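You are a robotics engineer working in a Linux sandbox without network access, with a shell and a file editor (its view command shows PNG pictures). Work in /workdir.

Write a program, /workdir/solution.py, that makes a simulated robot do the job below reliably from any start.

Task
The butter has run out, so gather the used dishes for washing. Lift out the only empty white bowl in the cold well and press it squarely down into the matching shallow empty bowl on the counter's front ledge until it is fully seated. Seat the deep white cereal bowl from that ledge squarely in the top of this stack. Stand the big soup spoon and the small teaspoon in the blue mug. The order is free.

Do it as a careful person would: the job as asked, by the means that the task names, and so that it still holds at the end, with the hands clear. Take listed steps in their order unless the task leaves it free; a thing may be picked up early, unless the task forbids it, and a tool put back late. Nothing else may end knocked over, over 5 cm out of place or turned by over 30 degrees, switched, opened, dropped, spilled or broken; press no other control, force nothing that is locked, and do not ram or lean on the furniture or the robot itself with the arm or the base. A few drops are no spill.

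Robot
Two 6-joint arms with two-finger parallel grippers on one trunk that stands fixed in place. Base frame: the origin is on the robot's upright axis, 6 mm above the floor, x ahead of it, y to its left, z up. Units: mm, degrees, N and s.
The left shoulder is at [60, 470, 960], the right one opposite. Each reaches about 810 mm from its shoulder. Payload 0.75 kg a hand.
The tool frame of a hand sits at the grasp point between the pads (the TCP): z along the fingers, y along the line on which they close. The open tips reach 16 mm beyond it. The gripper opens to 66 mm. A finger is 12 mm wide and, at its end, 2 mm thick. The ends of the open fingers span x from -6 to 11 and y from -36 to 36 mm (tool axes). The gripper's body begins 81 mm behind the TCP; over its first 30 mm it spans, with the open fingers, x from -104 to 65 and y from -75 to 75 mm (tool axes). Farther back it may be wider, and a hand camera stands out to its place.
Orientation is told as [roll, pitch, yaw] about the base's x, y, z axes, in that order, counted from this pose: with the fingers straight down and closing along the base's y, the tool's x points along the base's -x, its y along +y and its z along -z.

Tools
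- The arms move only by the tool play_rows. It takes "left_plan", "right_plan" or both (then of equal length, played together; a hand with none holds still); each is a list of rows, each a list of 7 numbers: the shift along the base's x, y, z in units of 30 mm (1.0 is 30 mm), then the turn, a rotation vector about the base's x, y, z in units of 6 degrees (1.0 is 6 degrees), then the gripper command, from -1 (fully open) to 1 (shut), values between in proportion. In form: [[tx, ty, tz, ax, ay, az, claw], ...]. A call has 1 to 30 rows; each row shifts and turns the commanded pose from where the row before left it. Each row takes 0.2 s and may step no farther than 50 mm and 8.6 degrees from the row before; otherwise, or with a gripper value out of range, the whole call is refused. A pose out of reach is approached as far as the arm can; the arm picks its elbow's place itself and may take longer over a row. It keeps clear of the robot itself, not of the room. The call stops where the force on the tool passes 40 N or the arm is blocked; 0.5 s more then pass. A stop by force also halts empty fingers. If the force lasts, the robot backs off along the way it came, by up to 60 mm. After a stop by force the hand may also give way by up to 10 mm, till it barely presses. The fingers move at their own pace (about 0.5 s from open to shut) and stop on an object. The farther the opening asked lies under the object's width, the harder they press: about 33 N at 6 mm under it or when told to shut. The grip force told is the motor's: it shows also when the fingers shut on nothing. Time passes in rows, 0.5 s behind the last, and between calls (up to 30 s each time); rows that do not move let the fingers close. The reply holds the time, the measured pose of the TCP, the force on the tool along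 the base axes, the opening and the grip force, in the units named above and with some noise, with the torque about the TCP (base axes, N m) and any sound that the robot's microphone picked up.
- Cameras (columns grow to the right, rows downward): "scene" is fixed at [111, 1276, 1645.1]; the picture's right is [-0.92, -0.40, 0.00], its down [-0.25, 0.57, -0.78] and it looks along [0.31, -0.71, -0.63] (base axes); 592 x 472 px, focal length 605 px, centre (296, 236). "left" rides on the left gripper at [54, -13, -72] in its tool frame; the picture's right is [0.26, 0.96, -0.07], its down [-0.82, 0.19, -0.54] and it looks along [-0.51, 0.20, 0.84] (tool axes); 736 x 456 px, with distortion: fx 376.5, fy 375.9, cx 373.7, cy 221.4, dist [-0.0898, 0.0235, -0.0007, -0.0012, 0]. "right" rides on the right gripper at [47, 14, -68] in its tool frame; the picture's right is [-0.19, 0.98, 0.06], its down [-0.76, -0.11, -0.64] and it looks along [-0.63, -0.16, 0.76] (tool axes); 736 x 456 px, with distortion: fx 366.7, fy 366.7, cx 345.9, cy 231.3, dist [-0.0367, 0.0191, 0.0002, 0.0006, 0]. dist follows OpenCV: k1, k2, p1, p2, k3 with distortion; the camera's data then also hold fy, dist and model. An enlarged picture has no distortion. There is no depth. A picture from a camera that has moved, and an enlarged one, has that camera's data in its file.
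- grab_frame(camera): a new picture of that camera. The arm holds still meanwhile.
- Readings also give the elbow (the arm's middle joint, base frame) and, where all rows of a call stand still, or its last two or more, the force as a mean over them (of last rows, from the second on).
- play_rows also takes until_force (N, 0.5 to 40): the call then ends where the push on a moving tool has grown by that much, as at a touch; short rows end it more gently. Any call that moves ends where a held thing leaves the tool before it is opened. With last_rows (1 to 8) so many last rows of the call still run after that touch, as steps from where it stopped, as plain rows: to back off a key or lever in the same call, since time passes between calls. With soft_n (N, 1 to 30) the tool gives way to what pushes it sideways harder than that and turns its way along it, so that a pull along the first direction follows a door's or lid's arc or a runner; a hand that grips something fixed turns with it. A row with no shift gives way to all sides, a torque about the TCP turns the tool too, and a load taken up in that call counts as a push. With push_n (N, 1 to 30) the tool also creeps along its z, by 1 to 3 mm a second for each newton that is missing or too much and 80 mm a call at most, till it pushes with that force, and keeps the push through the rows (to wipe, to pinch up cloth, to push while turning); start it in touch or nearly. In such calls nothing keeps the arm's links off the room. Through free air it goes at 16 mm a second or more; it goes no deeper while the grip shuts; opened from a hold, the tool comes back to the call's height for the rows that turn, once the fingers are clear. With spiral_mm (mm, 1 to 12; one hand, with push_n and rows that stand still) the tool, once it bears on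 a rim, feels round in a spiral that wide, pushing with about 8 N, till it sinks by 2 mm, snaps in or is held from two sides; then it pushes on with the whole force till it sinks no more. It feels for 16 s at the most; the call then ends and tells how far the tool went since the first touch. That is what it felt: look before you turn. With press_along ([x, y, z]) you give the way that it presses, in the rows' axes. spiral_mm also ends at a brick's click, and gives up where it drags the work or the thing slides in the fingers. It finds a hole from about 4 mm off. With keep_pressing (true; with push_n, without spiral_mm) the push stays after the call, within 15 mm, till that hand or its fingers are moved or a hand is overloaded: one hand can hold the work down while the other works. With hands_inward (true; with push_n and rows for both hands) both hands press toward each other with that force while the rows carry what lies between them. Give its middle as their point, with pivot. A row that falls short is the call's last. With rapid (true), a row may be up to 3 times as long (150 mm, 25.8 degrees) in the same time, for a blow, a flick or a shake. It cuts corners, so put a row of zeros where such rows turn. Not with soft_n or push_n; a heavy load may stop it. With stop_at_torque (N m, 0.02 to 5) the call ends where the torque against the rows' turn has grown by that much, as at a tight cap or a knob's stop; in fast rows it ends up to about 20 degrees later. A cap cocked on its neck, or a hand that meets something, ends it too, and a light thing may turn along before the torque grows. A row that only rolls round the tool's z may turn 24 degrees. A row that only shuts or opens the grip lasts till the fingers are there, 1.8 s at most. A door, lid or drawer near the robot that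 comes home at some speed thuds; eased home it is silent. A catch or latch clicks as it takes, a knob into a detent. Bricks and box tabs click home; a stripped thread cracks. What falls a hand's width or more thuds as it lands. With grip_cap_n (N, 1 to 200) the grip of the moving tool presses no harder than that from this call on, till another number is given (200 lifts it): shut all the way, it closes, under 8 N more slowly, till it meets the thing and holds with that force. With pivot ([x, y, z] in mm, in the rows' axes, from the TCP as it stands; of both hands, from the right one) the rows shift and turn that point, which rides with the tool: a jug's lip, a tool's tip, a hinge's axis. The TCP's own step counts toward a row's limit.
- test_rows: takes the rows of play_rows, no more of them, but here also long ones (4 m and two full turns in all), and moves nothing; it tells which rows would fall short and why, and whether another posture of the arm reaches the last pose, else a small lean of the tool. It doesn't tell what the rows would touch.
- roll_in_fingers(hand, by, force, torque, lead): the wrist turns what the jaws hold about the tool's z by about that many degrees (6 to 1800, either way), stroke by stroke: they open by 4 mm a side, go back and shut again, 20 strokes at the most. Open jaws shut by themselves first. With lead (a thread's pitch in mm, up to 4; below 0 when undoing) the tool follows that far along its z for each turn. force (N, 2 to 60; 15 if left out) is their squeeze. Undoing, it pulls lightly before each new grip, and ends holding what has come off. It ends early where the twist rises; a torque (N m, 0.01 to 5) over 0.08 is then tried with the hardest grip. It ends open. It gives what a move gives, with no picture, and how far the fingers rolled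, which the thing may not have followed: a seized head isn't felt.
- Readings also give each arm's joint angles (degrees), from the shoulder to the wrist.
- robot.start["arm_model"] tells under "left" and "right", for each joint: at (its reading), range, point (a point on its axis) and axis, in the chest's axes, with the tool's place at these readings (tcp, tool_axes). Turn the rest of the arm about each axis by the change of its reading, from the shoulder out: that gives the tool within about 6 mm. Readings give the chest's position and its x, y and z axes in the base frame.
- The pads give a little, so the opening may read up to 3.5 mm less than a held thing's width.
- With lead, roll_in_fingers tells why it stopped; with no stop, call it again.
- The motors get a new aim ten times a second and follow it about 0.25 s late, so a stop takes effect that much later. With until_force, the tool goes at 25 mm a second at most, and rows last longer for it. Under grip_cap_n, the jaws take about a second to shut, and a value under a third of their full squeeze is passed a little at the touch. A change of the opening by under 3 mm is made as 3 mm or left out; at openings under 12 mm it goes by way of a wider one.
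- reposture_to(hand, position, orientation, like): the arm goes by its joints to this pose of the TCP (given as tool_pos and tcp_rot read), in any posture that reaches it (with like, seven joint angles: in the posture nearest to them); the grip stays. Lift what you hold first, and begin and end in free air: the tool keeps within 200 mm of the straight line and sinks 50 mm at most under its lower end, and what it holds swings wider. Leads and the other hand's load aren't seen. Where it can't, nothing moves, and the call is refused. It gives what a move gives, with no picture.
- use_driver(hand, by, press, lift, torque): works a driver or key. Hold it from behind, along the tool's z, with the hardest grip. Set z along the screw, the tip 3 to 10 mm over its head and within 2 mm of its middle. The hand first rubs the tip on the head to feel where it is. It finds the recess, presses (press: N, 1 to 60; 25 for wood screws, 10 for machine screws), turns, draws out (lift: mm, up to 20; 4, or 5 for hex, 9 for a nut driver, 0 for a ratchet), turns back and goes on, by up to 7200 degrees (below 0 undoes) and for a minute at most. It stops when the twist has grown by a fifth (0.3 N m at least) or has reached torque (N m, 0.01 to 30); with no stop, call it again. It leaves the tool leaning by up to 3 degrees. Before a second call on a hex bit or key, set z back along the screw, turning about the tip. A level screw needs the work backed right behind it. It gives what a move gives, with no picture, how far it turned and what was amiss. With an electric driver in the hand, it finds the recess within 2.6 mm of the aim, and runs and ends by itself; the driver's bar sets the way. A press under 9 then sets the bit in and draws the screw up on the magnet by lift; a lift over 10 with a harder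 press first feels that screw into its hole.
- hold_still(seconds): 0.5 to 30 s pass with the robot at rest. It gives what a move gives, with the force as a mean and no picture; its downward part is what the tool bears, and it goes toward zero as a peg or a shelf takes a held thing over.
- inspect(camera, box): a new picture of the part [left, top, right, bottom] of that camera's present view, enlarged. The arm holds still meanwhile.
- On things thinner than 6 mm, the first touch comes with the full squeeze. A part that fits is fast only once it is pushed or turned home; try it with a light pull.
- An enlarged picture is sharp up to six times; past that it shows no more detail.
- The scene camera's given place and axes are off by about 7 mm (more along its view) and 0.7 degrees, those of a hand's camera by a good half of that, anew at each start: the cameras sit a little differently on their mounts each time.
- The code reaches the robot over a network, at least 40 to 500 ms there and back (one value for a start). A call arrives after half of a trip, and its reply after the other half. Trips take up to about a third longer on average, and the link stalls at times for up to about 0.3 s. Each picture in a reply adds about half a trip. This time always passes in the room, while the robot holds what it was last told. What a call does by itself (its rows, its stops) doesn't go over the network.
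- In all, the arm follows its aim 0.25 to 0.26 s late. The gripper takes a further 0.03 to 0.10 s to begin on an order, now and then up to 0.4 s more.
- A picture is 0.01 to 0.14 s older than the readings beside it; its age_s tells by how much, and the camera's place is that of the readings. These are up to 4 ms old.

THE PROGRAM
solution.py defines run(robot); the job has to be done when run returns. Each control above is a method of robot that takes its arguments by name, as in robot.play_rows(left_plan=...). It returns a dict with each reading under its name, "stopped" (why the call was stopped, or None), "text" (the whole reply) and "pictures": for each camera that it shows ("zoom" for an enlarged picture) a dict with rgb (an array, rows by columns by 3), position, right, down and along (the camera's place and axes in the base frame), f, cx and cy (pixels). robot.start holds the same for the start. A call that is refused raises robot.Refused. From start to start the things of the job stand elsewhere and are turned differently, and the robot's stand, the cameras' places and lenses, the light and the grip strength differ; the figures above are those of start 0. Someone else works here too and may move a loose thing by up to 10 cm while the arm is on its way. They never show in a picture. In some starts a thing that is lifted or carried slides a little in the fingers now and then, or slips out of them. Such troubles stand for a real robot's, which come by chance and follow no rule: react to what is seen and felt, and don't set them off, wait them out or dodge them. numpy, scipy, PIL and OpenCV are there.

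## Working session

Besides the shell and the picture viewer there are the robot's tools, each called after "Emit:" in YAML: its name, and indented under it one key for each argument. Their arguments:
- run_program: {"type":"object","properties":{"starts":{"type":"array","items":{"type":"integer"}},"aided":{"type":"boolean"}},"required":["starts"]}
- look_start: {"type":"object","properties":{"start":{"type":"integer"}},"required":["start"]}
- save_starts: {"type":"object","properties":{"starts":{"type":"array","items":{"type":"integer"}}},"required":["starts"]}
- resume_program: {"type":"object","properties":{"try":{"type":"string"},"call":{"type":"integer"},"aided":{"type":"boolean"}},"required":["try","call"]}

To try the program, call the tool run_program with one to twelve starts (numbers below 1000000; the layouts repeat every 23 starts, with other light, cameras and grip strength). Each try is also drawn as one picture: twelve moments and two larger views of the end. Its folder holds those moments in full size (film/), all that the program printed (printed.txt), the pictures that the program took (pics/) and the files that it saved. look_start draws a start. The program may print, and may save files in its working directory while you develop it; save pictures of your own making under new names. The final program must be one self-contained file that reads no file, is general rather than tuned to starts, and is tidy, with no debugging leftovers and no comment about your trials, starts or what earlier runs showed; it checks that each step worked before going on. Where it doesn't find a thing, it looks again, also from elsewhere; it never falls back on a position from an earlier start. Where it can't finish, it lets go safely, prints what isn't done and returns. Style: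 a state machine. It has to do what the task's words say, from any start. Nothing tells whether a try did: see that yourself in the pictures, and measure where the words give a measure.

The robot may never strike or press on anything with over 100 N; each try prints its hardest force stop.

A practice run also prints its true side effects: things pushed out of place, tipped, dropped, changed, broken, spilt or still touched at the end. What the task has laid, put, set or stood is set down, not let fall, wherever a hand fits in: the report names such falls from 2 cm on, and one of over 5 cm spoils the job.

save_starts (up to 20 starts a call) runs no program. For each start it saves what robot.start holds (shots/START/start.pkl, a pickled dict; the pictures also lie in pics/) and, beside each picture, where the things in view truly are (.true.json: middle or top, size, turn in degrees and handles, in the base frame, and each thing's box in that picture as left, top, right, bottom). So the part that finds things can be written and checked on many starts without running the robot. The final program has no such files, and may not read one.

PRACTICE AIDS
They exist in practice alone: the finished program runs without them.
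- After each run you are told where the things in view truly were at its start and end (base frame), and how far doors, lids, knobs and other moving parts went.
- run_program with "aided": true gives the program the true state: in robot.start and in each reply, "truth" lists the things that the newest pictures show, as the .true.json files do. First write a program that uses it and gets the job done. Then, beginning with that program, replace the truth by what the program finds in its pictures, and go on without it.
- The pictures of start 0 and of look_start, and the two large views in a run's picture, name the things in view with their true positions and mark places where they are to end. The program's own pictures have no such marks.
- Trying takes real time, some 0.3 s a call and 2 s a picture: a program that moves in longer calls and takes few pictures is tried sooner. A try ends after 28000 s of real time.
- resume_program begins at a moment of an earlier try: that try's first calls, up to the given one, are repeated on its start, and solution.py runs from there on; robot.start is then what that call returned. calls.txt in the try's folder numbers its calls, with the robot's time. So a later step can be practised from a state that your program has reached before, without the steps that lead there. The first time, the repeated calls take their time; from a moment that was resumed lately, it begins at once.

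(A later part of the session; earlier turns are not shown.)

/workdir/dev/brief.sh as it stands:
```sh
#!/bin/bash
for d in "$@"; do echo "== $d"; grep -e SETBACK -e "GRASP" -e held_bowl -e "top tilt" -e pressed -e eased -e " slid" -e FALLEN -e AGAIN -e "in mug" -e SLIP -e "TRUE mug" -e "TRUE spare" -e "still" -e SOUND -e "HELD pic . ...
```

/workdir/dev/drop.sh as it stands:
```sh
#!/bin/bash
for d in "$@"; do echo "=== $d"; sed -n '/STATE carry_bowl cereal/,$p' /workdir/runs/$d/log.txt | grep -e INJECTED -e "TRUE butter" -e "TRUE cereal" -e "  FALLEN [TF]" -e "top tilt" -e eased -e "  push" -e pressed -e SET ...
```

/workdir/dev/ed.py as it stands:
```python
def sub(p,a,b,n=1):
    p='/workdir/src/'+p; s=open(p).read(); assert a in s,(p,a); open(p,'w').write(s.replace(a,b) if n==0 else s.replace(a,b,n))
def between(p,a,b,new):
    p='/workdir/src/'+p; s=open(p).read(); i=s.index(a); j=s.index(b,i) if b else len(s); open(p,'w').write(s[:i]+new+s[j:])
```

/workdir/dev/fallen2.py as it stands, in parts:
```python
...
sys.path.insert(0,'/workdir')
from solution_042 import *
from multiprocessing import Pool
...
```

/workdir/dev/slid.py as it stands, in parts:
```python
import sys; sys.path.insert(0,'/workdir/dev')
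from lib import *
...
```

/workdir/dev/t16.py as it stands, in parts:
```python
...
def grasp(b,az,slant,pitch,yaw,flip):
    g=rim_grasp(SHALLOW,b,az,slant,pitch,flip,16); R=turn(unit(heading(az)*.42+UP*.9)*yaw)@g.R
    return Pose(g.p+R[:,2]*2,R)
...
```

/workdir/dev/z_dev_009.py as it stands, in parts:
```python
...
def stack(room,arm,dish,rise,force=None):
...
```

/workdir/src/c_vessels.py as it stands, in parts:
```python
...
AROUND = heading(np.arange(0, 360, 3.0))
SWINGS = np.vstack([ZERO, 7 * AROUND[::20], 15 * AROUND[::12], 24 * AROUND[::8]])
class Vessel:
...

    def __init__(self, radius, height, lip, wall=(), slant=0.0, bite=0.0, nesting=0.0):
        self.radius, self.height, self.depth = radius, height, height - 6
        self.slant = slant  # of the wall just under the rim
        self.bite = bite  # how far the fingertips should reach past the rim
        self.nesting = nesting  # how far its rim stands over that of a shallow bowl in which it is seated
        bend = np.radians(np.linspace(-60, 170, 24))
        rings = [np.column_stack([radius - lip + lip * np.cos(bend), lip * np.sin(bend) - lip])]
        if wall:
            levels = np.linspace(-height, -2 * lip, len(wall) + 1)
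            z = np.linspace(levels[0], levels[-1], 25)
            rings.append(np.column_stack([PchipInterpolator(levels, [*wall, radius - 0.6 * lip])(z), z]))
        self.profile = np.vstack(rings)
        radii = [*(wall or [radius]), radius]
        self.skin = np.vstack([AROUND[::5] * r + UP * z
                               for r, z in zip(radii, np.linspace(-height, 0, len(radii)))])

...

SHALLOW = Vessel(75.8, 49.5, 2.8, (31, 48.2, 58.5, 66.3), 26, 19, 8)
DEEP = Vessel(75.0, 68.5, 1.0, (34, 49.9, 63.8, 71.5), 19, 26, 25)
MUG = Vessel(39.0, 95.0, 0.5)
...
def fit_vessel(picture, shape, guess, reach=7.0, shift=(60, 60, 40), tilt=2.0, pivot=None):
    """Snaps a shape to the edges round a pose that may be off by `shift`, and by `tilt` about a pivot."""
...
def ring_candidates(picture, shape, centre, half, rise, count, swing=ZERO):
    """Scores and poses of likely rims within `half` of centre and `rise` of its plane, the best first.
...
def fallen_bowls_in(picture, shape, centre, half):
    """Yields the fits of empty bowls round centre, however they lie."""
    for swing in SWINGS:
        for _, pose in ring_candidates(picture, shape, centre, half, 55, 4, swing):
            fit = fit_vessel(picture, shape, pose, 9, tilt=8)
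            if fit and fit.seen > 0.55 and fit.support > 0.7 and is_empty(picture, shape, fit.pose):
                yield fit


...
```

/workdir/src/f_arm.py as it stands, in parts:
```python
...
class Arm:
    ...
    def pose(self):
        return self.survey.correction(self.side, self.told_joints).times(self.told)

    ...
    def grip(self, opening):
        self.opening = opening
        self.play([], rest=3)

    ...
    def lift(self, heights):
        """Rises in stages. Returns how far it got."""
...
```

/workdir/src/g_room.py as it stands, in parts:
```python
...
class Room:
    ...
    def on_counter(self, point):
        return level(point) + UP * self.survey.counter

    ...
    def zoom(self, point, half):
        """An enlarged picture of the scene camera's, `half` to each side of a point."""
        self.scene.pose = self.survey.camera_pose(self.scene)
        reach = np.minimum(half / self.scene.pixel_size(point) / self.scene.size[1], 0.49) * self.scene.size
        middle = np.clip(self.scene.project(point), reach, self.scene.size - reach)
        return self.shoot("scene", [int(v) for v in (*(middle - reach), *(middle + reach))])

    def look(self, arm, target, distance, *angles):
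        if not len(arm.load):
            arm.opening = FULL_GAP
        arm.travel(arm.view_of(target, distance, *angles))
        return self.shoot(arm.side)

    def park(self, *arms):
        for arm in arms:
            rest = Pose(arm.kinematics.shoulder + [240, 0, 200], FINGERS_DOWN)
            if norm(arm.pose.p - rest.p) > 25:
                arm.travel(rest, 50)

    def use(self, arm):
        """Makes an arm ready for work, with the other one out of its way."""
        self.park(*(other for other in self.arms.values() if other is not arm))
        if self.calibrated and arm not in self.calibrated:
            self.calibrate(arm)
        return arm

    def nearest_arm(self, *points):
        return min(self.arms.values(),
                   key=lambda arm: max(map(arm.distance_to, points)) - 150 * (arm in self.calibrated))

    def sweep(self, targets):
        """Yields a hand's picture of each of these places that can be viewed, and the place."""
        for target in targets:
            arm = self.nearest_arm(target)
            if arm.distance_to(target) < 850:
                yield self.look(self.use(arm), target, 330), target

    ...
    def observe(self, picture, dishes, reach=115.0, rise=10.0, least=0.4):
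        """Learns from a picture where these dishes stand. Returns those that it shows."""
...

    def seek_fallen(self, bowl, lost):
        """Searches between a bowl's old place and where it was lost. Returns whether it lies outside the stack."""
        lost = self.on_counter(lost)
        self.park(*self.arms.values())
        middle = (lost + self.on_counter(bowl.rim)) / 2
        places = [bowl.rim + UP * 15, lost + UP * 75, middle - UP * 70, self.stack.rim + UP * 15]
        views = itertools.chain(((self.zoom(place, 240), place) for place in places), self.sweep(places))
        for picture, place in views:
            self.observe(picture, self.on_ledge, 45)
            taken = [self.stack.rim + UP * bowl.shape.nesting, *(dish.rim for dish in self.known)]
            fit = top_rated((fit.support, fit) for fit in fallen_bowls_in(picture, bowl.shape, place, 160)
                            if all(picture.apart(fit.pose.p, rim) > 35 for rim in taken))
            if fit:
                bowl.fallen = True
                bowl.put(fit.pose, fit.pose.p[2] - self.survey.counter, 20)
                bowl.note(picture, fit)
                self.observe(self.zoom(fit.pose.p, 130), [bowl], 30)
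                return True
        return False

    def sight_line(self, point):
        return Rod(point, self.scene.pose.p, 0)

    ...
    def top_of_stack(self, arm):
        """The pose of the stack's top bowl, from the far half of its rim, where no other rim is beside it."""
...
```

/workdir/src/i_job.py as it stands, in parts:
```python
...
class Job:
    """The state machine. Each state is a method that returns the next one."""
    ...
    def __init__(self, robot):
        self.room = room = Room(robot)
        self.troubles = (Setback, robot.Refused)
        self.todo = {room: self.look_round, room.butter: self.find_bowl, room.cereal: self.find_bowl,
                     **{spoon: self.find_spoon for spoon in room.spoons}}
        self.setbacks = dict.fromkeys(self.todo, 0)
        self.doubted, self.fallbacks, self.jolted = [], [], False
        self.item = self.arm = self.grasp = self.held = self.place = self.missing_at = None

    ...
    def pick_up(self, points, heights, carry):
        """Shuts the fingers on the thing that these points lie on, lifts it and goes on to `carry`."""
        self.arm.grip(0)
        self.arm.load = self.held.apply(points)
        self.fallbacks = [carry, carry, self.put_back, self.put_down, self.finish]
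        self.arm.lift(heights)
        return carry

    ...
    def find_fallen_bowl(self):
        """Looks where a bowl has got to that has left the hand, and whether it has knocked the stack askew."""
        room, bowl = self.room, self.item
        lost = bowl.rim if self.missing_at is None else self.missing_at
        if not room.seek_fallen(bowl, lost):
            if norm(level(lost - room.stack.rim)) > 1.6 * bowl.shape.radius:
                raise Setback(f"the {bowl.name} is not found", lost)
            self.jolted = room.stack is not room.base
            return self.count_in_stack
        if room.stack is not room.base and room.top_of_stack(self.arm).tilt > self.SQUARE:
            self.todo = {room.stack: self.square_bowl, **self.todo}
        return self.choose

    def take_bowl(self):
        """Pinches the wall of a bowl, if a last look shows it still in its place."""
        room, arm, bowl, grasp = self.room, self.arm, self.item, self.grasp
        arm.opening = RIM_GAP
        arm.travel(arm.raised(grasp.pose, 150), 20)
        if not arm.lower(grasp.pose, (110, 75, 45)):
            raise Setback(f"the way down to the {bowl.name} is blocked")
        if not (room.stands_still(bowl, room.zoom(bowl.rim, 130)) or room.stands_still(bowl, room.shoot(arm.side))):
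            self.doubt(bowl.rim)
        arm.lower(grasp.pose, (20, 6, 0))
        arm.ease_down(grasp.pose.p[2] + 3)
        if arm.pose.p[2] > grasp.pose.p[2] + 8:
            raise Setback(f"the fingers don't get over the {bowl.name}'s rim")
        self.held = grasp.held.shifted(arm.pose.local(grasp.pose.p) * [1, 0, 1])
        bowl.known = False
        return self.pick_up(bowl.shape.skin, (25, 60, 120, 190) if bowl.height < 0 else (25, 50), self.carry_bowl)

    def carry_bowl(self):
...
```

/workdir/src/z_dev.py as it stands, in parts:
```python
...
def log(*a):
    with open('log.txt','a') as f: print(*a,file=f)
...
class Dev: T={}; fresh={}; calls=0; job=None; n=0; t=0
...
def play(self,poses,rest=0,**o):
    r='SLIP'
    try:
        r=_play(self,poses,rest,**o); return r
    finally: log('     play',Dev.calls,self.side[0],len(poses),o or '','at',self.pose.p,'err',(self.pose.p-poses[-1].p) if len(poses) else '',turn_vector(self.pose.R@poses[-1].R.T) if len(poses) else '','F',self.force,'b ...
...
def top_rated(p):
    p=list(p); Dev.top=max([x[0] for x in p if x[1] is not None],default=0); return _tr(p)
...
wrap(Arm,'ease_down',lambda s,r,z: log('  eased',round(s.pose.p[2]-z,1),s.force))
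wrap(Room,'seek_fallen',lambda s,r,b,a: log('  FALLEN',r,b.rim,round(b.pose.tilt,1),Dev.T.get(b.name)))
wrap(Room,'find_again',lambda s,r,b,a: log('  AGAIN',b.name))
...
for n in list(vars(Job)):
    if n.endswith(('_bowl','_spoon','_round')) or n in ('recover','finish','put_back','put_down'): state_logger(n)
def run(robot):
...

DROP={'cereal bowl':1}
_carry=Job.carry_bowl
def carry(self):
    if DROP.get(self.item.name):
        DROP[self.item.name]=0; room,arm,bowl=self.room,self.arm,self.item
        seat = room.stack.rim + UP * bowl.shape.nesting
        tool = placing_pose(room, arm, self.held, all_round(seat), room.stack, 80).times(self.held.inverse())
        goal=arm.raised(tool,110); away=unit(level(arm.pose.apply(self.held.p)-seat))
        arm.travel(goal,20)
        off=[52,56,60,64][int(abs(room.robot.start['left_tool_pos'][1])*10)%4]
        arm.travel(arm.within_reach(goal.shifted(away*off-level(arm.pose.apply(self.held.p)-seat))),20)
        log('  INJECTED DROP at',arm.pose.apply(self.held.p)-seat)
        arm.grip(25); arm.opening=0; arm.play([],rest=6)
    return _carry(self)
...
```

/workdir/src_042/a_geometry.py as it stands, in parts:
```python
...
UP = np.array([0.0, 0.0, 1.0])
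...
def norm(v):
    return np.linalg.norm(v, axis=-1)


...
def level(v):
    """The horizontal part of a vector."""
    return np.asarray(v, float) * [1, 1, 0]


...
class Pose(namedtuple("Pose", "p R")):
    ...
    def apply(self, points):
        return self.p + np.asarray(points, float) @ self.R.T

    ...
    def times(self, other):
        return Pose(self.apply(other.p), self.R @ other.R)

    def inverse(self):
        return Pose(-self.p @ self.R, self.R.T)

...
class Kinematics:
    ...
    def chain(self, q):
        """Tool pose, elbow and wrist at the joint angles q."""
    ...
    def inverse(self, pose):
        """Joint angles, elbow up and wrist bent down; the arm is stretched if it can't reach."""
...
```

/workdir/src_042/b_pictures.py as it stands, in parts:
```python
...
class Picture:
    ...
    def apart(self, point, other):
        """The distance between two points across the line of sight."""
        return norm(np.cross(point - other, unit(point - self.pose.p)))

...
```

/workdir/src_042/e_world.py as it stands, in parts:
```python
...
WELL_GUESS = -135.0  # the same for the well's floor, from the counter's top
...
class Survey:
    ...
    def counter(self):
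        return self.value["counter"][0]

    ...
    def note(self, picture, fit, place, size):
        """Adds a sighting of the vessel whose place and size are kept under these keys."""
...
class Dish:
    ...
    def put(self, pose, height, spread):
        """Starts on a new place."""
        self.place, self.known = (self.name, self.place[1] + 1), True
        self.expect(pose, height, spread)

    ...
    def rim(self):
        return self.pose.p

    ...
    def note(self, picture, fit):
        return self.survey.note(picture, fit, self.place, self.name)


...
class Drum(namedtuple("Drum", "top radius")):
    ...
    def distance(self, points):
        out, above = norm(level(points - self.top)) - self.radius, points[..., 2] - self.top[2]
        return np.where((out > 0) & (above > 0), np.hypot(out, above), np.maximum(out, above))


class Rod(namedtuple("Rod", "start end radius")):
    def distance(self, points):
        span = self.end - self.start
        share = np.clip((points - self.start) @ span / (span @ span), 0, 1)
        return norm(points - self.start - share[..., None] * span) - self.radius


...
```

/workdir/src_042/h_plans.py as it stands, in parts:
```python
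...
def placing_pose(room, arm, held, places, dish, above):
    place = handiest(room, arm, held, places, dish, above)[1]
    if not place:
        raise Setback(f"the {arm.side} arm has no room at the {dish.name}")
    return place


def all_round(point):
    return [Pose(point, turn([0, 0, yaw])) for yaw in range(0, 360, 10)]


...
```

```bash
cd /workdir && python - <<'E'
import sys; sys.path.insert(0,'/workdir/dev')
from ed import *
between('g_room.py','    def seek_fallen(self, bowl, lost):','    def sight_line(self','''    def can_lie(self, points):
        """Whether a thing with these points neither floats nor is sunk in the counter."""
        lowest = points[:, 2].min() - self.survey.counter
        return WELL_GUESS - 25 < lowest < 50 and self.counter.distance(points).min() > -20

    def seek_fallen(self, bowl, lost):
        """Searches between a bowl's old place and where it was lost. Returns whether it lies to be picked up.

        That is so if it is outside the stack, or jammed aslant on top of two bowls.
        """
        lost = self.on_counter(lost)
        self.park(*self.arms.values())
        middle = (lost + self.on_counter(bowl.rim)) / 2
        places = [bowl.rim + UP * 15, lost + UP * 75, middle - UP * 70, self.stack.rim + UP * 15]
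        views = itertools.chain(((self.zoom(place, 240), place) for place in places), self.sweep(places))
        outside, on_top = [], []
        for picture, place in views:
            self.observe(picture, self.on_ledge, 45)
            for fit in fallen_bowls_in(picture, bowl.shape, place, 160):
                if not self.can_lie(fit.pose.apply(bowl.shape.skin)):
                    continue
                if picture.apart(fit.pose.p, self.stack.rim + UP * bowl.shape.nesting) < 35:
                    on_top.append((fit.support, (picture, fit)))
                elif all(picture.apart(fit.pose.p, dish.rim) > 35 for dish in self.known):
                    outside.append((fit.support, (picture, fit)))
            if outside:
                break
        picture, fit = top_rated(outside or on_top) or (None, None)
        if not (outside or (fit and fit.pose.tilt > 13 and self.stack is not self.base)):
            return False
        bowl.fallen = True
        bowl.put(fit.pose, fit.pose.p[2] - self.survey.counter, 20)
        bowl.note(picture, fit)
        self.observe(self.zoom(fit.pose.p, 130), [bowl], 30)
        return True

    def covers_stack(self, bowl):
        return self.stack is not self.base and norm(level(bowl.rim - self.stack.rim)) < 1.4 * bowl.shape.radius

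''')
sub('i_job.py','''        if room.stack is not room.base and room.top_of_stack(self.arm).tilt > self.SQUARE:
            self.todo = {room.stack: self.square_bowl, **self.todo}
''','''        if room.stack is not room.base and not room.covers_stack(bowl):
            self.todo = {room.stack: self.square_bowl, **self.todo}
''')
sub('i_job.py','''"""Looks where a bowl has got to that has left the hand, and whether it has knocked the stack askew."""''',
 '''"""Looks where a bowl has got to that has left the hand. It may have hit the stack, which is seated anew."""''')
sub('i_job.py','''        bowl.known = False
        return self.pick_up(bowl.shape.skin, (25, 60, 120, 190) if bowl.height < 0 else (25, 50), self.carry_bowl)
''','''        bowl.known, self.home = False, self.home if bowl.fallen else bowl.rim
        return self.pick_up(bowl.shape.skin, (25, 60, 120, 190) if bowl.height < 0 else (25, 50),
                            self.clear_stack if room.covers_stack(bowl) else self.carry_bowl)

    def clear_stack(self):
        """Takes a bowl that has lain across the stack back to its place on the ledge."""
        place = placing_pose(self.room, self.arm, self.held, all_round(self.home), self.room.stack, 45)
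        self.grasp = self.grasp._replace(pose=place.times(self.held.inverse()))
        return self.put_back
''')
sub('i_job.py','self.item = self.arm = self.grasp = self.held = self.place = self.missing_at = None','self.item = self.arm = self.grasp = self.held = self.place = self.home = self.missing_at = None')
sub('z_dev.py',"('recover','finish','put_back','put_down')","('recover','finish','put_back','put_down','clear_stack')")
sub('z_dev.py','off=[52,56,60,64]','off=[51,54,57,59]')
E
sed -i 's/-e "STATE take"/-e "STATE take" -e "STATE clear" -e "TRUE spare"/; s/s\/\\{.\*\/\/;/s\/\\{.*\/\/; s\/ cereal bowl call.*\/\/;/' dev/drop.sh; ./build.sh
```

```text
2294 solution.py
```

Emit:
run_program:
  starts: [59,1,4,24,27]
  aided: true

```text
start 59: the program ran to its end; ended at 527 s after 252 calls; force stops 0; side effects: cereal bowl was not pressed home; picture: runs/047_start59/film.png
truly, at the start (base frame, mm): butter bowl middle [656.0, 171.0, 784.0], turned -85.0 degrees; spare bowl top [442.0, 135.0, 899.0], turned -86.0 degrees; cereal bowl middle [439.0, 309.0, 927.0], turned 28.0 degrees; butter bowl top [656.0, 171.0, 765.0], turned -85.0 degrees; soup spoon middle [348.0, -107.0, 902.0], turned 179.0 degrees; mug top [520.0, -82.0, 900.0], turned 180.0 degrees; teaspoon middle [527.0, -257.0, 900.0], turned 94.0 degrees; side plate middle [394.0, 840.0, 934.0], turned -94.0 degrees; side plate middle [394.0, 840.0, 928.0], turned -99.0 degrees; side plate middle [394.0, 840.0, 922.0], turned -87.0 degrees; side plate middle [394.0, 840.0, 915.0], turned -87.0 degrees; side plate middle [394.0, 840.0, 909.0], turned -93.0 degrees; side plate middle [394.0, 840.0, 903.0], turned -107.0 degrees; mug middle [502.0, -82.0, 941.0],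 turned 180.0 degrees; spare bowl middle [442.0, 135.0, 918.0], turned -86.0 degrees; fridge thermostat middle [268.0, -167.0, 783.0], turned to -25.0 degrees (shut -75.0, open 75.0)
truly, at the end (base frame, mm): butter bowl middle [446.0, 132.0, 927.0], turned -45.0 degrees; cereal bowl middle [404.0, 246.0, 940.0], turned -95.0 degrees; butter bowl top [446.0, 131.0, 908.0], turned -45.0 degrees; soup spoon middle [348.0, -107.0, 902.0], turned 179.0 degrees; mug top [520.0, -82.0, 900.0], turned 180.0 degrees; teaspoon middle [527.0, -257.0, 900.0], turned 94.0 degrees; kitchen scale tare button middle [527.0, -507.0, 912.0], slid to -0.0 (shut 0.0, open 2.0); kitchen scale middle [629.0, -507.0, 902.0], turned -122.0 degrees; spare bowl middle [446.0, 132.0, 918.0], turned -85.0 degrees; side plate middle [394.0, 840.0, 934.0], turned -94.0 degrees; side plate middle [394.0, 840.0, 928.0], turned -99.0 degrees
truly, parts that move: fridge thermostat turns from -75 (shut) to 75 (open) degrees: -25 at the start, -25 to -25 on the way, -25 at the end; kitchen scale tare button slides from 0 (shut) to 2 (open) mm: -0 at the start, -0 to -0 on the way, -0 at the end; plate cupboard drawer slides from 0 (shut) to 475 (open) mm: 0 at the start, 0 to 0 on the way, 0 at the end
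Setback: the cereal bowl is not seen where it was
Setback: the left hand has lost its hold
Setback: the cereal bowl is not seen where it was
Setback: the left hand has lost its hold
Setback: the left hand has lost its hold
Setback: the left hand has lost its hold
Setback: the left hand has lost its hold
Setback: the left hand has lost its hold
Not done: cereal bowl

start 1: the program ran to its end; ended at 283 s after 188 calls; force stops 0; side effects: none; picture: runs/047_start1/film.png
truly, at the start (base frame, mm): butter bowl middle [605.0, -306.0, 783.0], turned -96.0 degrees; spare bowl top [375.0, -329.0, 899.0], turned -101.0 degrees; cereal bowl middle [416.0, -141.0, 927.0], turned -106.0 degrees; butter bowl top [605.0, -306.0, 765.0], turned -96.0 degrees; soup spoon middle [343.0, -773.0, 902.0], turned -156.0 degrees; teaspoon middle [287.0, -593.0, 900.0], turned -133.0 degrees; side plate middle [429.0, 376.0, 933.0], turned -100.0 degrees; side plate middle [429.0, 376.0, 927.0], turned -105.0 degrees; side plate middle [429.0, 376.0, 921.0], turned -93.0 degrees; side plate middle [429.0, 376.0, 915.0], turned -93.0 degrees; spare bowl middle [375.0, -329.0, 917.0], turned -101.0 degrees; side plate middle [429.0, 377.0, 909.0], turned -99.0 degrees; side plate middle [429.0, 376.0, 903.0], turned -113.0 degrees; mug middle [402.0, -599.0, 940.0], turned 66.0 degrees; fridge switch middle [217.0, -528.0, 785.0], turned to 10.0 degrees (shut -10.0, open 10.0); plate cupboard drawer middle [516.0, 419.0, 772.0], slid to 0.0 (shut 0.0, open 475.0)
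truly, at the end (base frame, mm): butter bowl middle [378.0, -329.0, 926.0], turned -81.0 degrees; spare bowl top [378.0, -329.0, 899.0], turned -101.0 degrees; cereal bowl middle [379.0, -328.0, 941.0], turned -121.0 degrees; butter bowl top [378.0, -329.0, 907.0], turned -81.0 degrees; soup spoon middle [343.0, -773.0, 902.0], turned -156.0 degrees; teaspoon middle [287.0, -593.0, 900.0], turned -133.0 degrees; side plate middle [429.0, 376.0, 933.0], turned -100.0 degrees; side plate middle [429.0, 376.0, 927.0], turned -105.0 degrees; mug middle [402.0, -599.0, 940.0], turned 66.0 degrees; side plate middle [429.0, 376.0, 921.0], turned -93.0 degrees; spare bowl middle [378.0, -329.0, 917.0], turned -101.0 degrees; side plate middle [429.0, 376.0, 915.0], turned -93.0 degrees; side plate middle [429.0, 377.0, 909.0], turned -99.0 degrees; side plate middle [429.0, 376.0, 903.0], turned -113.0 degrees; foil lid middle [549.0, -499.0, 820.0], its own corners [[521.0, -500.0, 822.0], [556.0, -528.0, 829.0], [578.0, -497.0, 818.0], [543.0, -472.0, 812.0]], 100% lying open; cream cheese portion middle [549.0, -501.0, 812.0], turned -35.0 degrees
truly, parts that move: fridge switch turns from -10 (shut) to 10 (open) degrees: 10 at the start, 10 to 10 on the way, 10 at the end; plate cupboard drawer slides from 0 (shut) to 475 (open) mm: 0 at the start, 0 to 0 on the way, 0 at the end; cold well thermostat turns from -75 (shut) to 75 (open) degrees: -25 at the start, -25 to -25 on the way, -25 at the end
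Setback: the right hand has lost its hold
All done.

start 4: the program ran to its end; ended at 334 s after 186 calls; force stops 8, the hardest at 40 N; side effects: none; picture: runs/047_start4/film.png
truly, at the start (base frame, mm): butter bowl middle [715.0, 315.0, 800.0], turned -91.0 degrees; spare bowl top [500.0, 294.0, 915.0], turned -97.0 degrees; cereal bowl middle [518.0, 474.0, 943.0], turned 100.0 degrees; butter bowl top [715.0, 315.0, 781.0], turned -91.0 degrees; soup spoon middle [368.0, 107.0, 919.0], turned 78.0 degrees; teaspoon middle [543.0, -170.0, 917.0], turned 108.0 degrees; spare bowl middle [500.0, 294.0, 934.0], turned -97.0 degrees; mug middle [525.0, 80.0, 957.0], turned 82.0 degrees; fridge switch middle [318.0, 93.0, 802.0], turned to 10.0 degrees (shut -10.0, open 10.0); cold well thermostat middle [343.0, 527.0, 800.0], turned to -25.0 degrees (shut -75.0, open 75.0)
truly, at the end (base frame, mm): butter bowl middle [500.0, 289.0, 943.0], turned -42.0 degrees; spare bowl top [500.0, 289.0, 915.0], turned -102.0 degrees; cereal bowl middle [500.0, 289.0, 958.0], turned -136.0 degrees; butter bowl top [500.0, 289.0, 924.0], turned -42.0 degrees; soup spoon middle [368.0, 107.0, 919.0], turned 78.0 degrees; teaspoon middle [543.0, -170.0, 917.0], turned 108.0 degrees; spare bowl middle [500.0, 289.0, 934.0], turned -102.0 degrees
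truly, parts that move: fridge switch turns from -10 (shut) to 10 (open) degrees: 10 at the start, 10 to 10 on the way, 10 at the end; cold well thermostat turns from -75 (shut) to 75 (open) degrees: -25 at the start, -25 to -25 on the way, -25 at the end; cooling switch turns from -10 (shut) to 10 (open) degrees: 10 at the start, 10 to 10 on the way, 10 at the end
Setback: the cereal bowl is not seen where it was
Setback: the left hand has lost its hold
Setback: the left hand has lost its hold
All done.

start 24: the program ran to its end; ended at 385 s after 232 calls; force stops 1, the hardest at 40 N; side effects: none; picture: runs/047_start24/film.png
truly, at the start (base frame, mm): butter bowl middle [605.0, -306.0, 783.0], turned -96.0 degrees; spare bowl top [375.0, -329.0, 899.0], turned -101.0 degrees; cereal bowl middle [416.0, -141.0, 927.0], turned -106.0 degrees; butter bowl top [605.0, -306.0, 765.0], turned -96.0 degrees; soup spoon middle [343.0, -773.0, 902.0], turned -156.0 degrees; mug top [394.0, -615.0, 900.0], turned 66.0 degrees; teaspoon middle [287.0, -593.0, 900.0], turned -133.0 degrees; spare bowl middle [375.0, -329.0, 917.0], turned -101.0 degrees; side plate middle [429.0, 376.0, 933.0], turned -100.0 degrees; side plate middle [429.0, 376.0, 927.0], turned -105.0 degrees; side plate middle [429.0, 376.0, 921.0], turned -93.0 degrees; side plate middle [429.0, 376.0, 915.0], turned -93.0 degrees; side plate middle [429.0, 377.0, 909.0], turned -99.0 degrees; side plate middle [429.0, 376.0, 903.0], turned -113.0 degrees; mug middle [402.0, -599.0, 940.0], turned 66.0 degrees; foil lid middle [549.0, -499.0, 820.0], its own corners [[521.0, -500.0, 822.0], [556.0, -528.0, 829.0], [578.0, -497.0, 818.0], [543.0, -472.0, 812.0]],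 100% lying open
truly, at the end (base frame, mm): butter bowl middle [373.0, -324.0, 926.0], turned -34.0 degrees; spare bowl top [373.0, -325.0, 899.0], turned -94.0 degrees; cereal bowl middle [373.0, -325.0, 942.0], turned 109.0 degrees; butter bowl top [373.0, -324.0, 907.0], turned -34.0 degrees; soup spoon middle [343.0, -773.0, 902.0], turned -156.0 degrees; mug top [394.0, -615.0, 900.0], turned 66.0 degrees; teaspoon middle [287.0, -593.0, 900.0], turned -133.0 degrees; side plate middle [429.0, 376.0, 933.0], turned -100.0 degrees; side plate middle [429.0, 376.0, 927.0], turned -105.0 degrees; side plate middle [429.0, 376.0, 921.0], turned -93.0 degrees; mug middle [402.0, -599.0, 940.0], turned 66.0 degrees; side plate middle [429.0, 376.0, 915.0], turned -93.0 degrees; spare bowl middle [373.0, -325.0, 917.0], turned -94.0 degrees; side plate middle [429.0, 377.0, 909.0], turned -99.0 degrees; side plate middle [429.0, 376.0, 903.0], turned -113.0 degrees; foil lid middle [549.0, -499.0, 820.0], its own corners [[521.0, -500.0, 822.0], [556.0, -528.0, 829.0], [578.0, -497.0, 818.0], [543.0, -472.0, 812.0]], 100% lying open
truly, parts that move: plate cupboard drawer slides from 0 (shut) to 475 (open) mm: 0 at the start, 0 to 0 on the way, 0 at the end; cold well thermostat turns from -75 (shut) to 75 (open) degrees: -25 at the start, -25 to -25 on the way, -25 at the end
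Setback: the right hand has lost its hold
All done.

start 27: the program ran to its end; ended at 337 s after 184 calls; force stops 7, the hardest at 40 N; side effects: none; picture: runs/047_start27/film.png
truly, at the start (base frame, mm): butter bowl middle [715.0, 315.0, 800.0], turned -91.0 degrees; spare bowl top [500.0, 294.0, 915.0], turned -97.0 degrees; cereal bowl middle [518.0, 474.0, 943.0], turned 100.0 degrees; butter bowl top [715.0, 315.0, 781.0], turned -91.0 degrees; soup spoon middle [368.0, 107.0, 919.0], turned 78.0 degrees; teaspoon middle [543.0, -170.0, 917.0], turned 108.0 degrees; spare bowl middle [500.0, 294.0, 934.0], turned -97.0 degrees; mug middle [525.0, 80.0, 957.0], turned 82.0 degrees; fridge switch middle [318.0, 93.0, 802.0], turned to 10.0 degrees (shut -10.0, open 10.0); fridge thermostat middle [304.0, 9.0, 800.0], turned to -25.0 degrees (shut -75.0, open 75.0); glass cupboard drawer middle [486.0, -531.0, 789.0], slid to 0.0 (shut 0.0, open 475.0)
truly, at the end (base frame, mm): butter bowl middle [487.0, 302.0, 943.0], turned -40.0 degrees; spare bowl top [487.0, 302.0, 915.0], turned -100.0 degrees; cereal bowl middle [488.0, 303.0, 959.0], turned -120.0 degrees; butter bowl top [488.0, 302.0, 924.0], turned -40.0 degrees; soup spoon middle [368.0, 107.0, 919.0], turned 78.0 degrees; teaspoon middle [543.0, -170.0, 917.0], turned 108.0 degrees; spare bowl middle [487.0, 302.0, 934.0], turned -100.0 degrees; glass cupboard drawer middle [486.0, -531.0, 789.0], slid to 0.0 (shut 0.0, open 475.0)
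truly, parts that move: fridge switch turns from -10 (shut) to 10 (open) degrees: 10 at the start, 10 to 10 on the way, 10 at the end; fridge thermostat turns from -75 (shut) to 75 (open) degrees: -25 at the start, -25 to -25 on the way, -25 at the end; glass cupboard drawer slides from 0 (shut) to 475 (open) mm: 0 at the start, 0 to 0 on the way, 0 at the end; cold well thermostat turns from -75 (shut) to 75 (open) degrees: -25 at the start, -25 to -25 on the way, -25 at the end; cooling switch turns from -10 (shut) to 10 (open) degrees: 10 at the start, 10 to 10 on the way, 10 at the end
Setback: the left hand has lost its hold
Setback: the cereal bowl is not seen where it was
All done.
```

```bash
cd /workdir && dev/drop.sh 047_start{1,4,24,27} | sed -E 's/ eased [^;]*;//g' | cut -c1-900;  sed -n '/STATE carry_bowl cereal/,$p' runs/047_start59/log.txt | grep -v -e "     play" -e "    sight" -e "STATE recover" | sed -E "s/\{.*//; s/ fingers.*//" | cut -c1-170 | head -44
```

```text
=== 047_start1

=== 047_start4
SETBACK Setback('the left hand has lost its hold'); c0; FALLEN True [569. 478.4 977.9] 0.6 ; top tilt [0.1 0.1] true 0; pressed 18 at -1.6; top tilt [0.2 0.1] true 0;STATE take_bowl; c1; c0; top tilt [ 0.6 -0.3] true 0; pressed 18 at 0.3; top tilt [ 0.5 -0.3] true 0;
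=== 047_start24

=== 047_start27
 c1; c1; top tilt [-0.6 -0.5] true 1; pressed 18 at 1.7; top tilt [-0.2 -0.5] true 1;
```

```bash
cd /workdir && sed -i 's#/STATE carry_bowl cereal/#/STATE take_bowl cereal/#' dev/drop.sh; dev/drop.sh 047_start{1,4,24,27} 046_start{10,12,20} | sed -E 's/ eased [^;]*;//g; s/ z[0-9.]+//g; s/TRUE spare bowl [^;]* tilt ([0-9]+)[^;]*/s\1/g' | cut -c1-700;  sed -n '/INJECTED/,$p' runs/047_start59/log.txt | grep -v -e "     play" -e "    sight" -e "STATE recover" | sed -E "s/\{.*//; s/ fingers.*//" | cut -c1-170 | head -36
```

```text
=== 047_start1
STATE take_bowl; INJECTED DROP at [ 11.9 49. 111.6]; b1; c3; s0; FALLEN False [ 416.7 -145.1 965.3] 0.0 ; top tilt [-2. -2.6] true 3; push 53 4.2; c0; top tilt [ 0.4 -0.1] true 0;STATE rock_bowl; push 0 2; push 180 2; push 90 2; push -90 2; top tilt [ 0.5 -0.1] true 0; pressed 18 at 0.7; top tilt [ 0.4 -0. ] true 0;
=== 047_start4
STATE take_bowl; c0;SETBACK Setback('the cereal bowl is not seen where it was');STATE take_bowl; INJECTED DROP at [ 8.1 59.5 106.7]; b0; c0; s0; FALLEN True [532.5 430.9 979.6] 0.5 ; top tilt [0.3 0.2] true 0; pressed 18 at -1.7; top tilt [0.1 0.2] true 0;STATE take_bowl;SETBACK Setback('the left hand has lost its hold'); c0; FALLEN True [569. 478.4 977.9] 0.6 ; top tilt [0.1 0.1] true 0; pressed 18 at -1.6; top tilt [0.2 0.1] true 0;STATE take_bowl; c1; c0; top tilt [ 0.6 -0.3] true 0; pressed 18 at 0.3; top tilt [ 0.5 -0.3] true 0;
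=== 047_start24
STATE take_bowl; INJECTED DROP at [ 10.8 54.1 111.2]; b0; c4; s0; FALLEN False [ 418.4 -143.4 954.5] 0.0 ; top tilt [-1.8 -4. ] true 4; push 66 5.6; c1; top tilt [0.9 0.9] true 1;STATE rock_bowl; push 0 2; b2; push 180 2; b1; push 90 2; push -90 2; b0; top tilt [ 0.3 -0.2] true 0; pressed 18 at 6.8; top tilt [ 0.3 -0.2] true 0;
=== 047_start27
STATE take_bowl; INJECTED DROP at [ 5. 58.5 114.5]; b38; c16; s38; FALLEN True [ 509.4 354.4 1008.6] 16.1 ;STATE take_bowl;STATE clear_stack; b0; c0; s0; FALLEN True [514.4 464.1 981.2] 0.1 ; top tilt [ 0.3 -0.1] true 0; pressed 18 at 0.7; top tilt [ 0.3 -0.2] true 0;STATE take_bowl; c0;SETBACK Setback('the cereal bowl is not seen where it was');STATE take_bowl; c1; c1; top tilt [-0.6 -0.5] true 1; pressed 18 at 1.7; top tilt [-0.2 -0.5] true 1;
=== 046_start10
STATE take_bowl; INJECTED DROP at [ 4.3 63.4 111. ]; b0; c0; s0; FALLEN False [ 423.8 -171.2 968.7] 0.0 ; top tilt [-0.3 -0.2] true 0;STATE rock_bowl; push 0 2; push 180 2; push 90 2; push -90 2; top tilt [ 0.1 -0.3] true 0; pressed 18 at 1.2; top tilt [ 0.1 -0.3] true 0;
=== 046_start12
STATE take_bowl; INJECTED DROP at [ -3. 53.4 107. ]; b0; c19; s0; FALLEN True [473.9 441.9 977.7] 19.2 ; top tilt [0.3 0.1] true 0;STATE take_bowl; c3; c0; top tilt [-0.1 0.1] true 0; pressed 18 at 1.3; top tilt [-0.3 0.1] true 0;
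=== 046_start20
STATE take_bowl; INJECTED DROP at [ -3.1 50.6 113.7]; b0; c0; s0; FALLEN False [403.2 724.8 978. ] 0.0 ; top tilt [-1.4 -0.6] true 0;STATE rock_bowl; push 0 2; push 180 2; push 90 2; push -90 2; top tilt [-1.4 -0.6] true 0; pressed 18 at 2.1; top tilt [-1.4 -0.5] true 0;
  INJECTED DROP at [-23.8  53.8 104. ]
STATE find_bowl cereal bowl call 83 t 144.4 cpu 12
  ERR butt2 [ 6.9 -4.3  0.9] blue1 [ 5.3 -4.9  4.4] counter 896.9
  GRASP left 32 clear 36 [448.6 267.3 955.8]
STATE find_fallen_bowl cereal bowl call 83 t 144.4 cpu 12
  TRUE butter bowl [444.0, 133.0, 927.0] moved [ 1. -2.  0.] yaw -45.0 tilt 1 z [901.0, 952.0]
  TRUE cereal bowl [405.0, 248.0, 940.0] moved [ 32. -41.  13.] yaw -97.0 tilt 34 z [857.0, 1024.0]
  FALLEN True [402.2 252.8 974.1] 27.2 
  GRASP left 32 clear 36 [448.6 267.3 955.8]
STATE square_bowl butter bowl call 91 t 164.1 cpu 29
  top tilt [-0.3  1.1] true 1
STATE press_bowl butter bowl call 93 t 172.3 cpu 30
  pressed 18 at -0.3
  top tilt [-0.4  1.1] true 1
STATE find_bowl cereal bowl call 101 t 192.0 cpu 30
  ERR cere3 [ -2.3   2.7 -48.4] FALLEN centre [415.8 255.6 943.4] tilt 24 butt2 [ 5.4 -2.7  2.6] blue1 [ 5.2 -4.4  5.5] counter 898.0
  GRASP left 33 clear 73 [450.5 299.5 991.8]
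STATE take_bowl cereal bowl call 103 t 195.4 cpu 32
  still scene False 0.34 0.66 [-1.3  0.   0.2]
  still left False 0.32 0.76 [ 1.6  0.5 -0.4]
SETBACK Setback('the cereal bowl is not seen where it was')
STATE find_bowl cereal bowl call 109 t 207.4 cpu 32
  ERR cere3 [ -2.2   1.4 -47.5] FALLEN centre [414.7 255.9 944. ] tilt 23 butt2 [ 5.3 -3.1  3.2] blue1 [ 4.9 -4.6  5.8] counter 898.4
  GRASP left 33 clear 73 [450.6 297.9 993.3]
STATE take_bowl cereal bowl call 111 t 214.2 cpu 34
  still scene False 0.41 0.66 [ 1.4 -0.8 -1.1]
  still left False 0.26 0.77 [ 2.3 -0.1 -0.7]
  eased -3.2 [ 2.6 -0.2  7.1]
SETBACK Setback('the left hand has lost its hold')
STATE find_bowl cereal bowl call 123 t 233.8 cpu 34
  ERR butt2 [ 5.3 -3.1  3.2] blue1 [ 4.9 -4.6  5.8] counter 898.4
  GRASP left 33 clear 73 [450.6 297.9 993.3]
STATE find_fallen_bowl cereal bowl call 123 t 233.8 cpu 34
  FALLEN True [403.2 249.9 976.3] 22.2 
  GRASP left 33 clear 73 [450.6 297.9 993.3]
STATE square_bowl butter bowl call 131 t 256.6 cpu 54
```

```bash
cd /workdir && sed -n '/INJECTED/,$p' runs/047_start24/log.txt | grep -v -e "     play" -e "STATE recover" -e GRASP | sed -E "s/\{.*//; s/ fingers.*//" | cut -c1-150 | head -36; grep -e "pressed" runs/047_start24/log.txt; sed -n '/INJECTED/,$p' runs/047_start59/log.txt | grep -e "sight.*cereal" | head -5
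```

```text
  INJECTED DROP at [ 10.8  54.1 111.2]
STATE find_bowl cereal bowl call 109 t 191.1 cpu 11
  ERR butt2 [ 3.5 -1.2 -7.7] blue1 [ 3.5 -3.3 -8. ] counter 885.2
STATE find_fallen_bowl cereal bowl call 109 t 191.1 cpu 11
  TRUE butter bowl [372.0, -324.0, 926.0] moved [-1. -2.  0.] yaw -33.0 tilt 0 z [901.0, 951.0]
  TRUE cereal bowl [375.0, -318.0, 947.0] moved [ -41. -177.   20.] yaw 112.0 tilt 4 z [905.0, 988.0]
  TRUE spare bowl [372.0, -324.0, 917.0] moved [-1. -2.  0.] yaw -93.0 tilt 0 z [893.0, 942.0]
    sight scene butter bowl 0.65 1.00 [-0.   3.4  4.7] [-0.1 -0.4]
    sight scene blue mug 1.00 0.46 [-0.1 -1.7 -1.5] [-0.5 -0.1]
    sight scene blue mug 0.93 1.00 [ 0.6 11.5  7.2] [ 0.1 -0.4]
    sight scene blue mug 0.97 1.00 [-0.1  1.5  0.8] [-0.1 -0.2]
    sight right butter bowl 0.56 1.00 [-1.2 -1.5 -1.8] [0.1 0.8]
    sight right blue mug 0.84 0.52 [ 1.9 -4.1 -7. ] [0.8 1.9]
  FALLEN False [ 418.4 -143.4  954.5] 0.0 
STATE square_bowl cereal bowl call 122 t 236.8 cpu 43
    sight scene cereal bowl 0.82 1.00 [0.4 6.4 8.4] [ 2.7 -2.3]
  top tilt [-1.8 -4. ] true 4
  eased 0.5 [ 9.4  7.1 16.9]
  push 66 5.6 rim est [ 375.2 -325.9  968.6]
  TRUE cereal bowl [372.0, -324.0, 942.0] moved [-3. -6. -5.] yaw 112.0 tilt 1 z [906.0, 977.0]
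    sight scene cereal bowl 0.98 1.00 [0.5 3.2 1.9] [-1.3  0.9]
  top tilt [0.9 0.9] true 1
STATE rock_bowl cereal bowl call 143 t 269.9 cpu 44
  eased 0.5 [17.   5.  24.7]
  push 0 2 rim est [ 375.4 -325.3  968.7]
  TRUE butter bowl [370.0, -324.0, 927.0] moved [-2.  0.  1.] yaw -33.0 tilt 2 z [898.0, 955.0]
  eased 1.4 [-5.3 -0.3 34.3]
  push 180 2 rim est [ 375.4 -325.3  968.7]
  TRUE butter bowl [373.0, -325.0, 926.0] moved [ 3. -1. -1.] yaw -35.0 tilt 1 z [900.0, 953.0]
  eased 0.7 [ 7.8 10.8 19.7]
  push 90 2 rim est [ 375.4 -325.3  968.7]
  eased -0.1 [ 6.4 -7.9 29.3]
  push -90 2 rim est [ 375.4 -325.3  968.7]
  TRUE butter bowl [373.0, -324.0, 926.0] moved [0. 2. 0.] yaw -34.0 tilt 0 z [901.0, 952.0]
STATE square_bowl cereal bowl call 222 t 362.9 cpu 44
    sight scene cereal bowl 0.97 1.00 [0.5 2.3 2.7] [-0.4  0.5]
  pressed 18 at 5.6
  pressed 18 at 6.8
    sight left cereal bowl 0.91 1.00 [ 0.9 -3.   1.9] [ 11.4 -19.9]
    sight left cereal bowl 0.92 1.00 [ 0.6 -1.5  2. ] [ 13.3 -19.6]
    sight left cereal bowl 0.96 1.00 [-0.9 -0.9  1.1] [ 11.7 -18.4]
    sight left cereal bowl 0.94 1.00 [-1.2 -0.6  1.1] [ 11.6 -16.9]
    sight left cereal bowl 0.92 1.00 [-1.2  0.2  1.1] [ 10.7 -16.2]
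```

```bash
cd /workdir && python - <<'E'
import sys; sys.path.insert(0,'/workdir/dev')
from ed import *
sub('c_vessels.py','''    for swing in SWINGS:
        for _, pose in ring_candidates(picture, shape, centre, half, 55, 4, swing):''','''    for swing in (*SWINGS, *33 * AROUND[::6]):
        for _, pose in ring_candidates(picture, shape, centre, half, 55, 4, swing):''')
sub('c_vessels.py','''wall=(), slant=0.0, bite=0.0, nesting=0.0):
        self.radius, self.height, self.depth = radius, height, height - 6
''','''wall=(), depth=0.0, slant=0.0, bite=0.0, nesting=0.0):
        self.radius, self.height, self.depth = radius, height, depth
''')
sub('c_vessels.py','66.3), 26, 19, 8)','66.3), 43.5, 26, 19, 8)')
sub('c_vessels.py','71.5), 19, 26, 25)','71.5), 61.0, 19, 26, 25)')
E
./build.sh; cd dev; sed -i 's/from solution_042/from solution/' fallen2.py; cd /tmp; OMP_NUM_THREADS=1 timeout 550 python - <<'E'
import sys; sys.path.insert(0,'/workdir/dev')
from fallen2 import *
os.chdir('/workdir')
fs=sorted(glob.glob('runs/047_start59/k*fallen*.pkl'))[:6]+['runs/040_start93/k077_find_fallen_bowl_s.pkl']
with Pool(2) as P:
    for f,r in zip(fs,P.imap(one,fs)): print(f[-5],r)
E
```

```text
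2294 solution.py
s 047_start59/k085_ cere off 121 tilt 34 known 0.74 1.0 88 2 0;
s 047_start59/k086_ cere off 121 tilt 34 known 0.76 1.0 81 6 5;
s 047_start59/k087_ cere off 121 tilt 34 known 0.72 1.0 88 1 1;
s 047_start59/k088_ cere off 121 tilt 34 known 0.74 1.0 80 7 6;
l 047_start59/k090_ cere off 121 tilt 34 GHOST 0.93 0.88 15 115 27; TRUE 0.92 0.88 11 125 34;
s 047_start59/k091_ cere off 121 tilt 34 known 0.86 0.61 87 1 0;
s 040_start93/k077_ cere off 119 tilt 34 GHOST 0.92 1.0 2 68 27; known 0.75 1.0 58 4 7;
```

```bash
cd /workdir && python - <<'E'
import sys; sys.path.insert(0,'/workdir/dev')
from ed import *
sub('g_room.py','''        bowl.fallen = True
        bowl.put(fit.pose, fit.pose.p[2] - self.survey.counter, 20)
        bowl.note(picture, fit)
        self.observe(self.zoom(fit.pose.p, 130), [bowl], 30)
        return True
''','''        self.pin_down(bowl, picture, fit)
        return True

    def pin_down(self, bowl, first, fit):
        """Looks at a fallen bowl from two more sides, since one picture may leave open which way it leans."""
        bowl.fallen, rim = True, fit.pose.p
        bowl.put(fit.pose, rim[2] - self.survey.counter, 20)
        arm = self.use(self.nearest_arm(rim))
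        more = [self.look(arm, rim, 300, 0, 10, leftward) for leftward in (-18, 18)]
        pictures, rated = [first, *more], []
        for picture, fit in [(first, fit), *((p, f) for p in more for f in fallen_bowls_in(p, bowl.shape, rim, 50))]:
            refits = [fit_vessel(other, bowl.shape, fit.pose, 9, (8, 8, 8), 1) for other in pictures]
            rated.append((sum(refit.support for refit in refits if refit), (picture, fit)))
        picture, fit = top_rated(rated)
        bowl.put(fit.pose, fit.pose.p[2] - self.survey.counter, 20)
        bowl.note(picture, fit)
        for other in pictures:
            if other is not picture:
                self.observe(other, [bowl], 30)
''')
sub('z_dev.py','off=[51,54,57,59]','off=[58,64,70,76]')
sub('z_dev.py',"log('  FALLEN',r,b.rim,round(b.pose.tilt,1),","log('  FALLEN',r,b.pose.apply([0,0,-b.shape.height/2])-Dev.T[b.name]['centre'],round(b.pose.tilt,1),")
sub('z_dev.py',"DROP={'cereal bowl':1}","""DROP={'cereal bowl':1}
_pick=Job.pick_up
ONCE=[1]
def pick(self,points,heights,carry):
    if self.item.name=='butter bowl' and ONCE:
        ONCE.clear(); r=_pick(self,points,(25,60),carry); log('  INJECTED WELL DROP'); self.arm.grip(25); self.arm.opening=0; self.arm.lift((60,120)); self.arm.play([],rest=5); return r
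    return _pick(self,points,heights,carry)
Job.pick_up=pick""")
E
sed -i 's#/STATE take_bowl cereal/#/STATE take_bowl/#' dev/drop.sh; sed -i "s#| tr '.n' ';'; echo#| tr '\\\\n' ';' | sed -E 's/ eased [^;]*;//g; s/ z[0-9.]+//g; s/ butter bowl call[^;]*//g; s/TRUE spare bowl [^;]* tilt ([0-9]+)[^;]*/s\\\\1/g'; echo#" dev/drop.sh; ./build.sh; dev/drop.sh 047_start27
```

```text
2315 solution.py
=== 047_start27
STATE take_bowl; b9; b7; s0; top tilt [ 7. -1.2] true 7; push 170 9.2; b0; top tilt [ 0.3 -0.1] true 0; pressed 18 at -0.1; top tilt [ 0.3 -0.2] true 0;STATE take_bowl; INJECTED DROP at [ 5. 58.5 114.5]; b38; c16; s38; FALLEN True [ 509.4 354.4 1008.6] 16.1 ;STATE take_bowl;STATE clear_stack; b0; c0; s0; FALLEN True [514.4 464.1 981.2] 0.1 ; top tilt [ 0.3 -0.1] true 0; pressed 18 at 0.7; top tilt [ 0.3 -0.2] true 0;STATE take_bowl; c0;SETBACK Setback('the cereal bowl is not seen where it was');STATE take_bowl; c1; c1; top tilt [-0.6 -0.5] true 1; pressed 18 at 1.7; top tilt [-0.2 -0.5] true 1;
```

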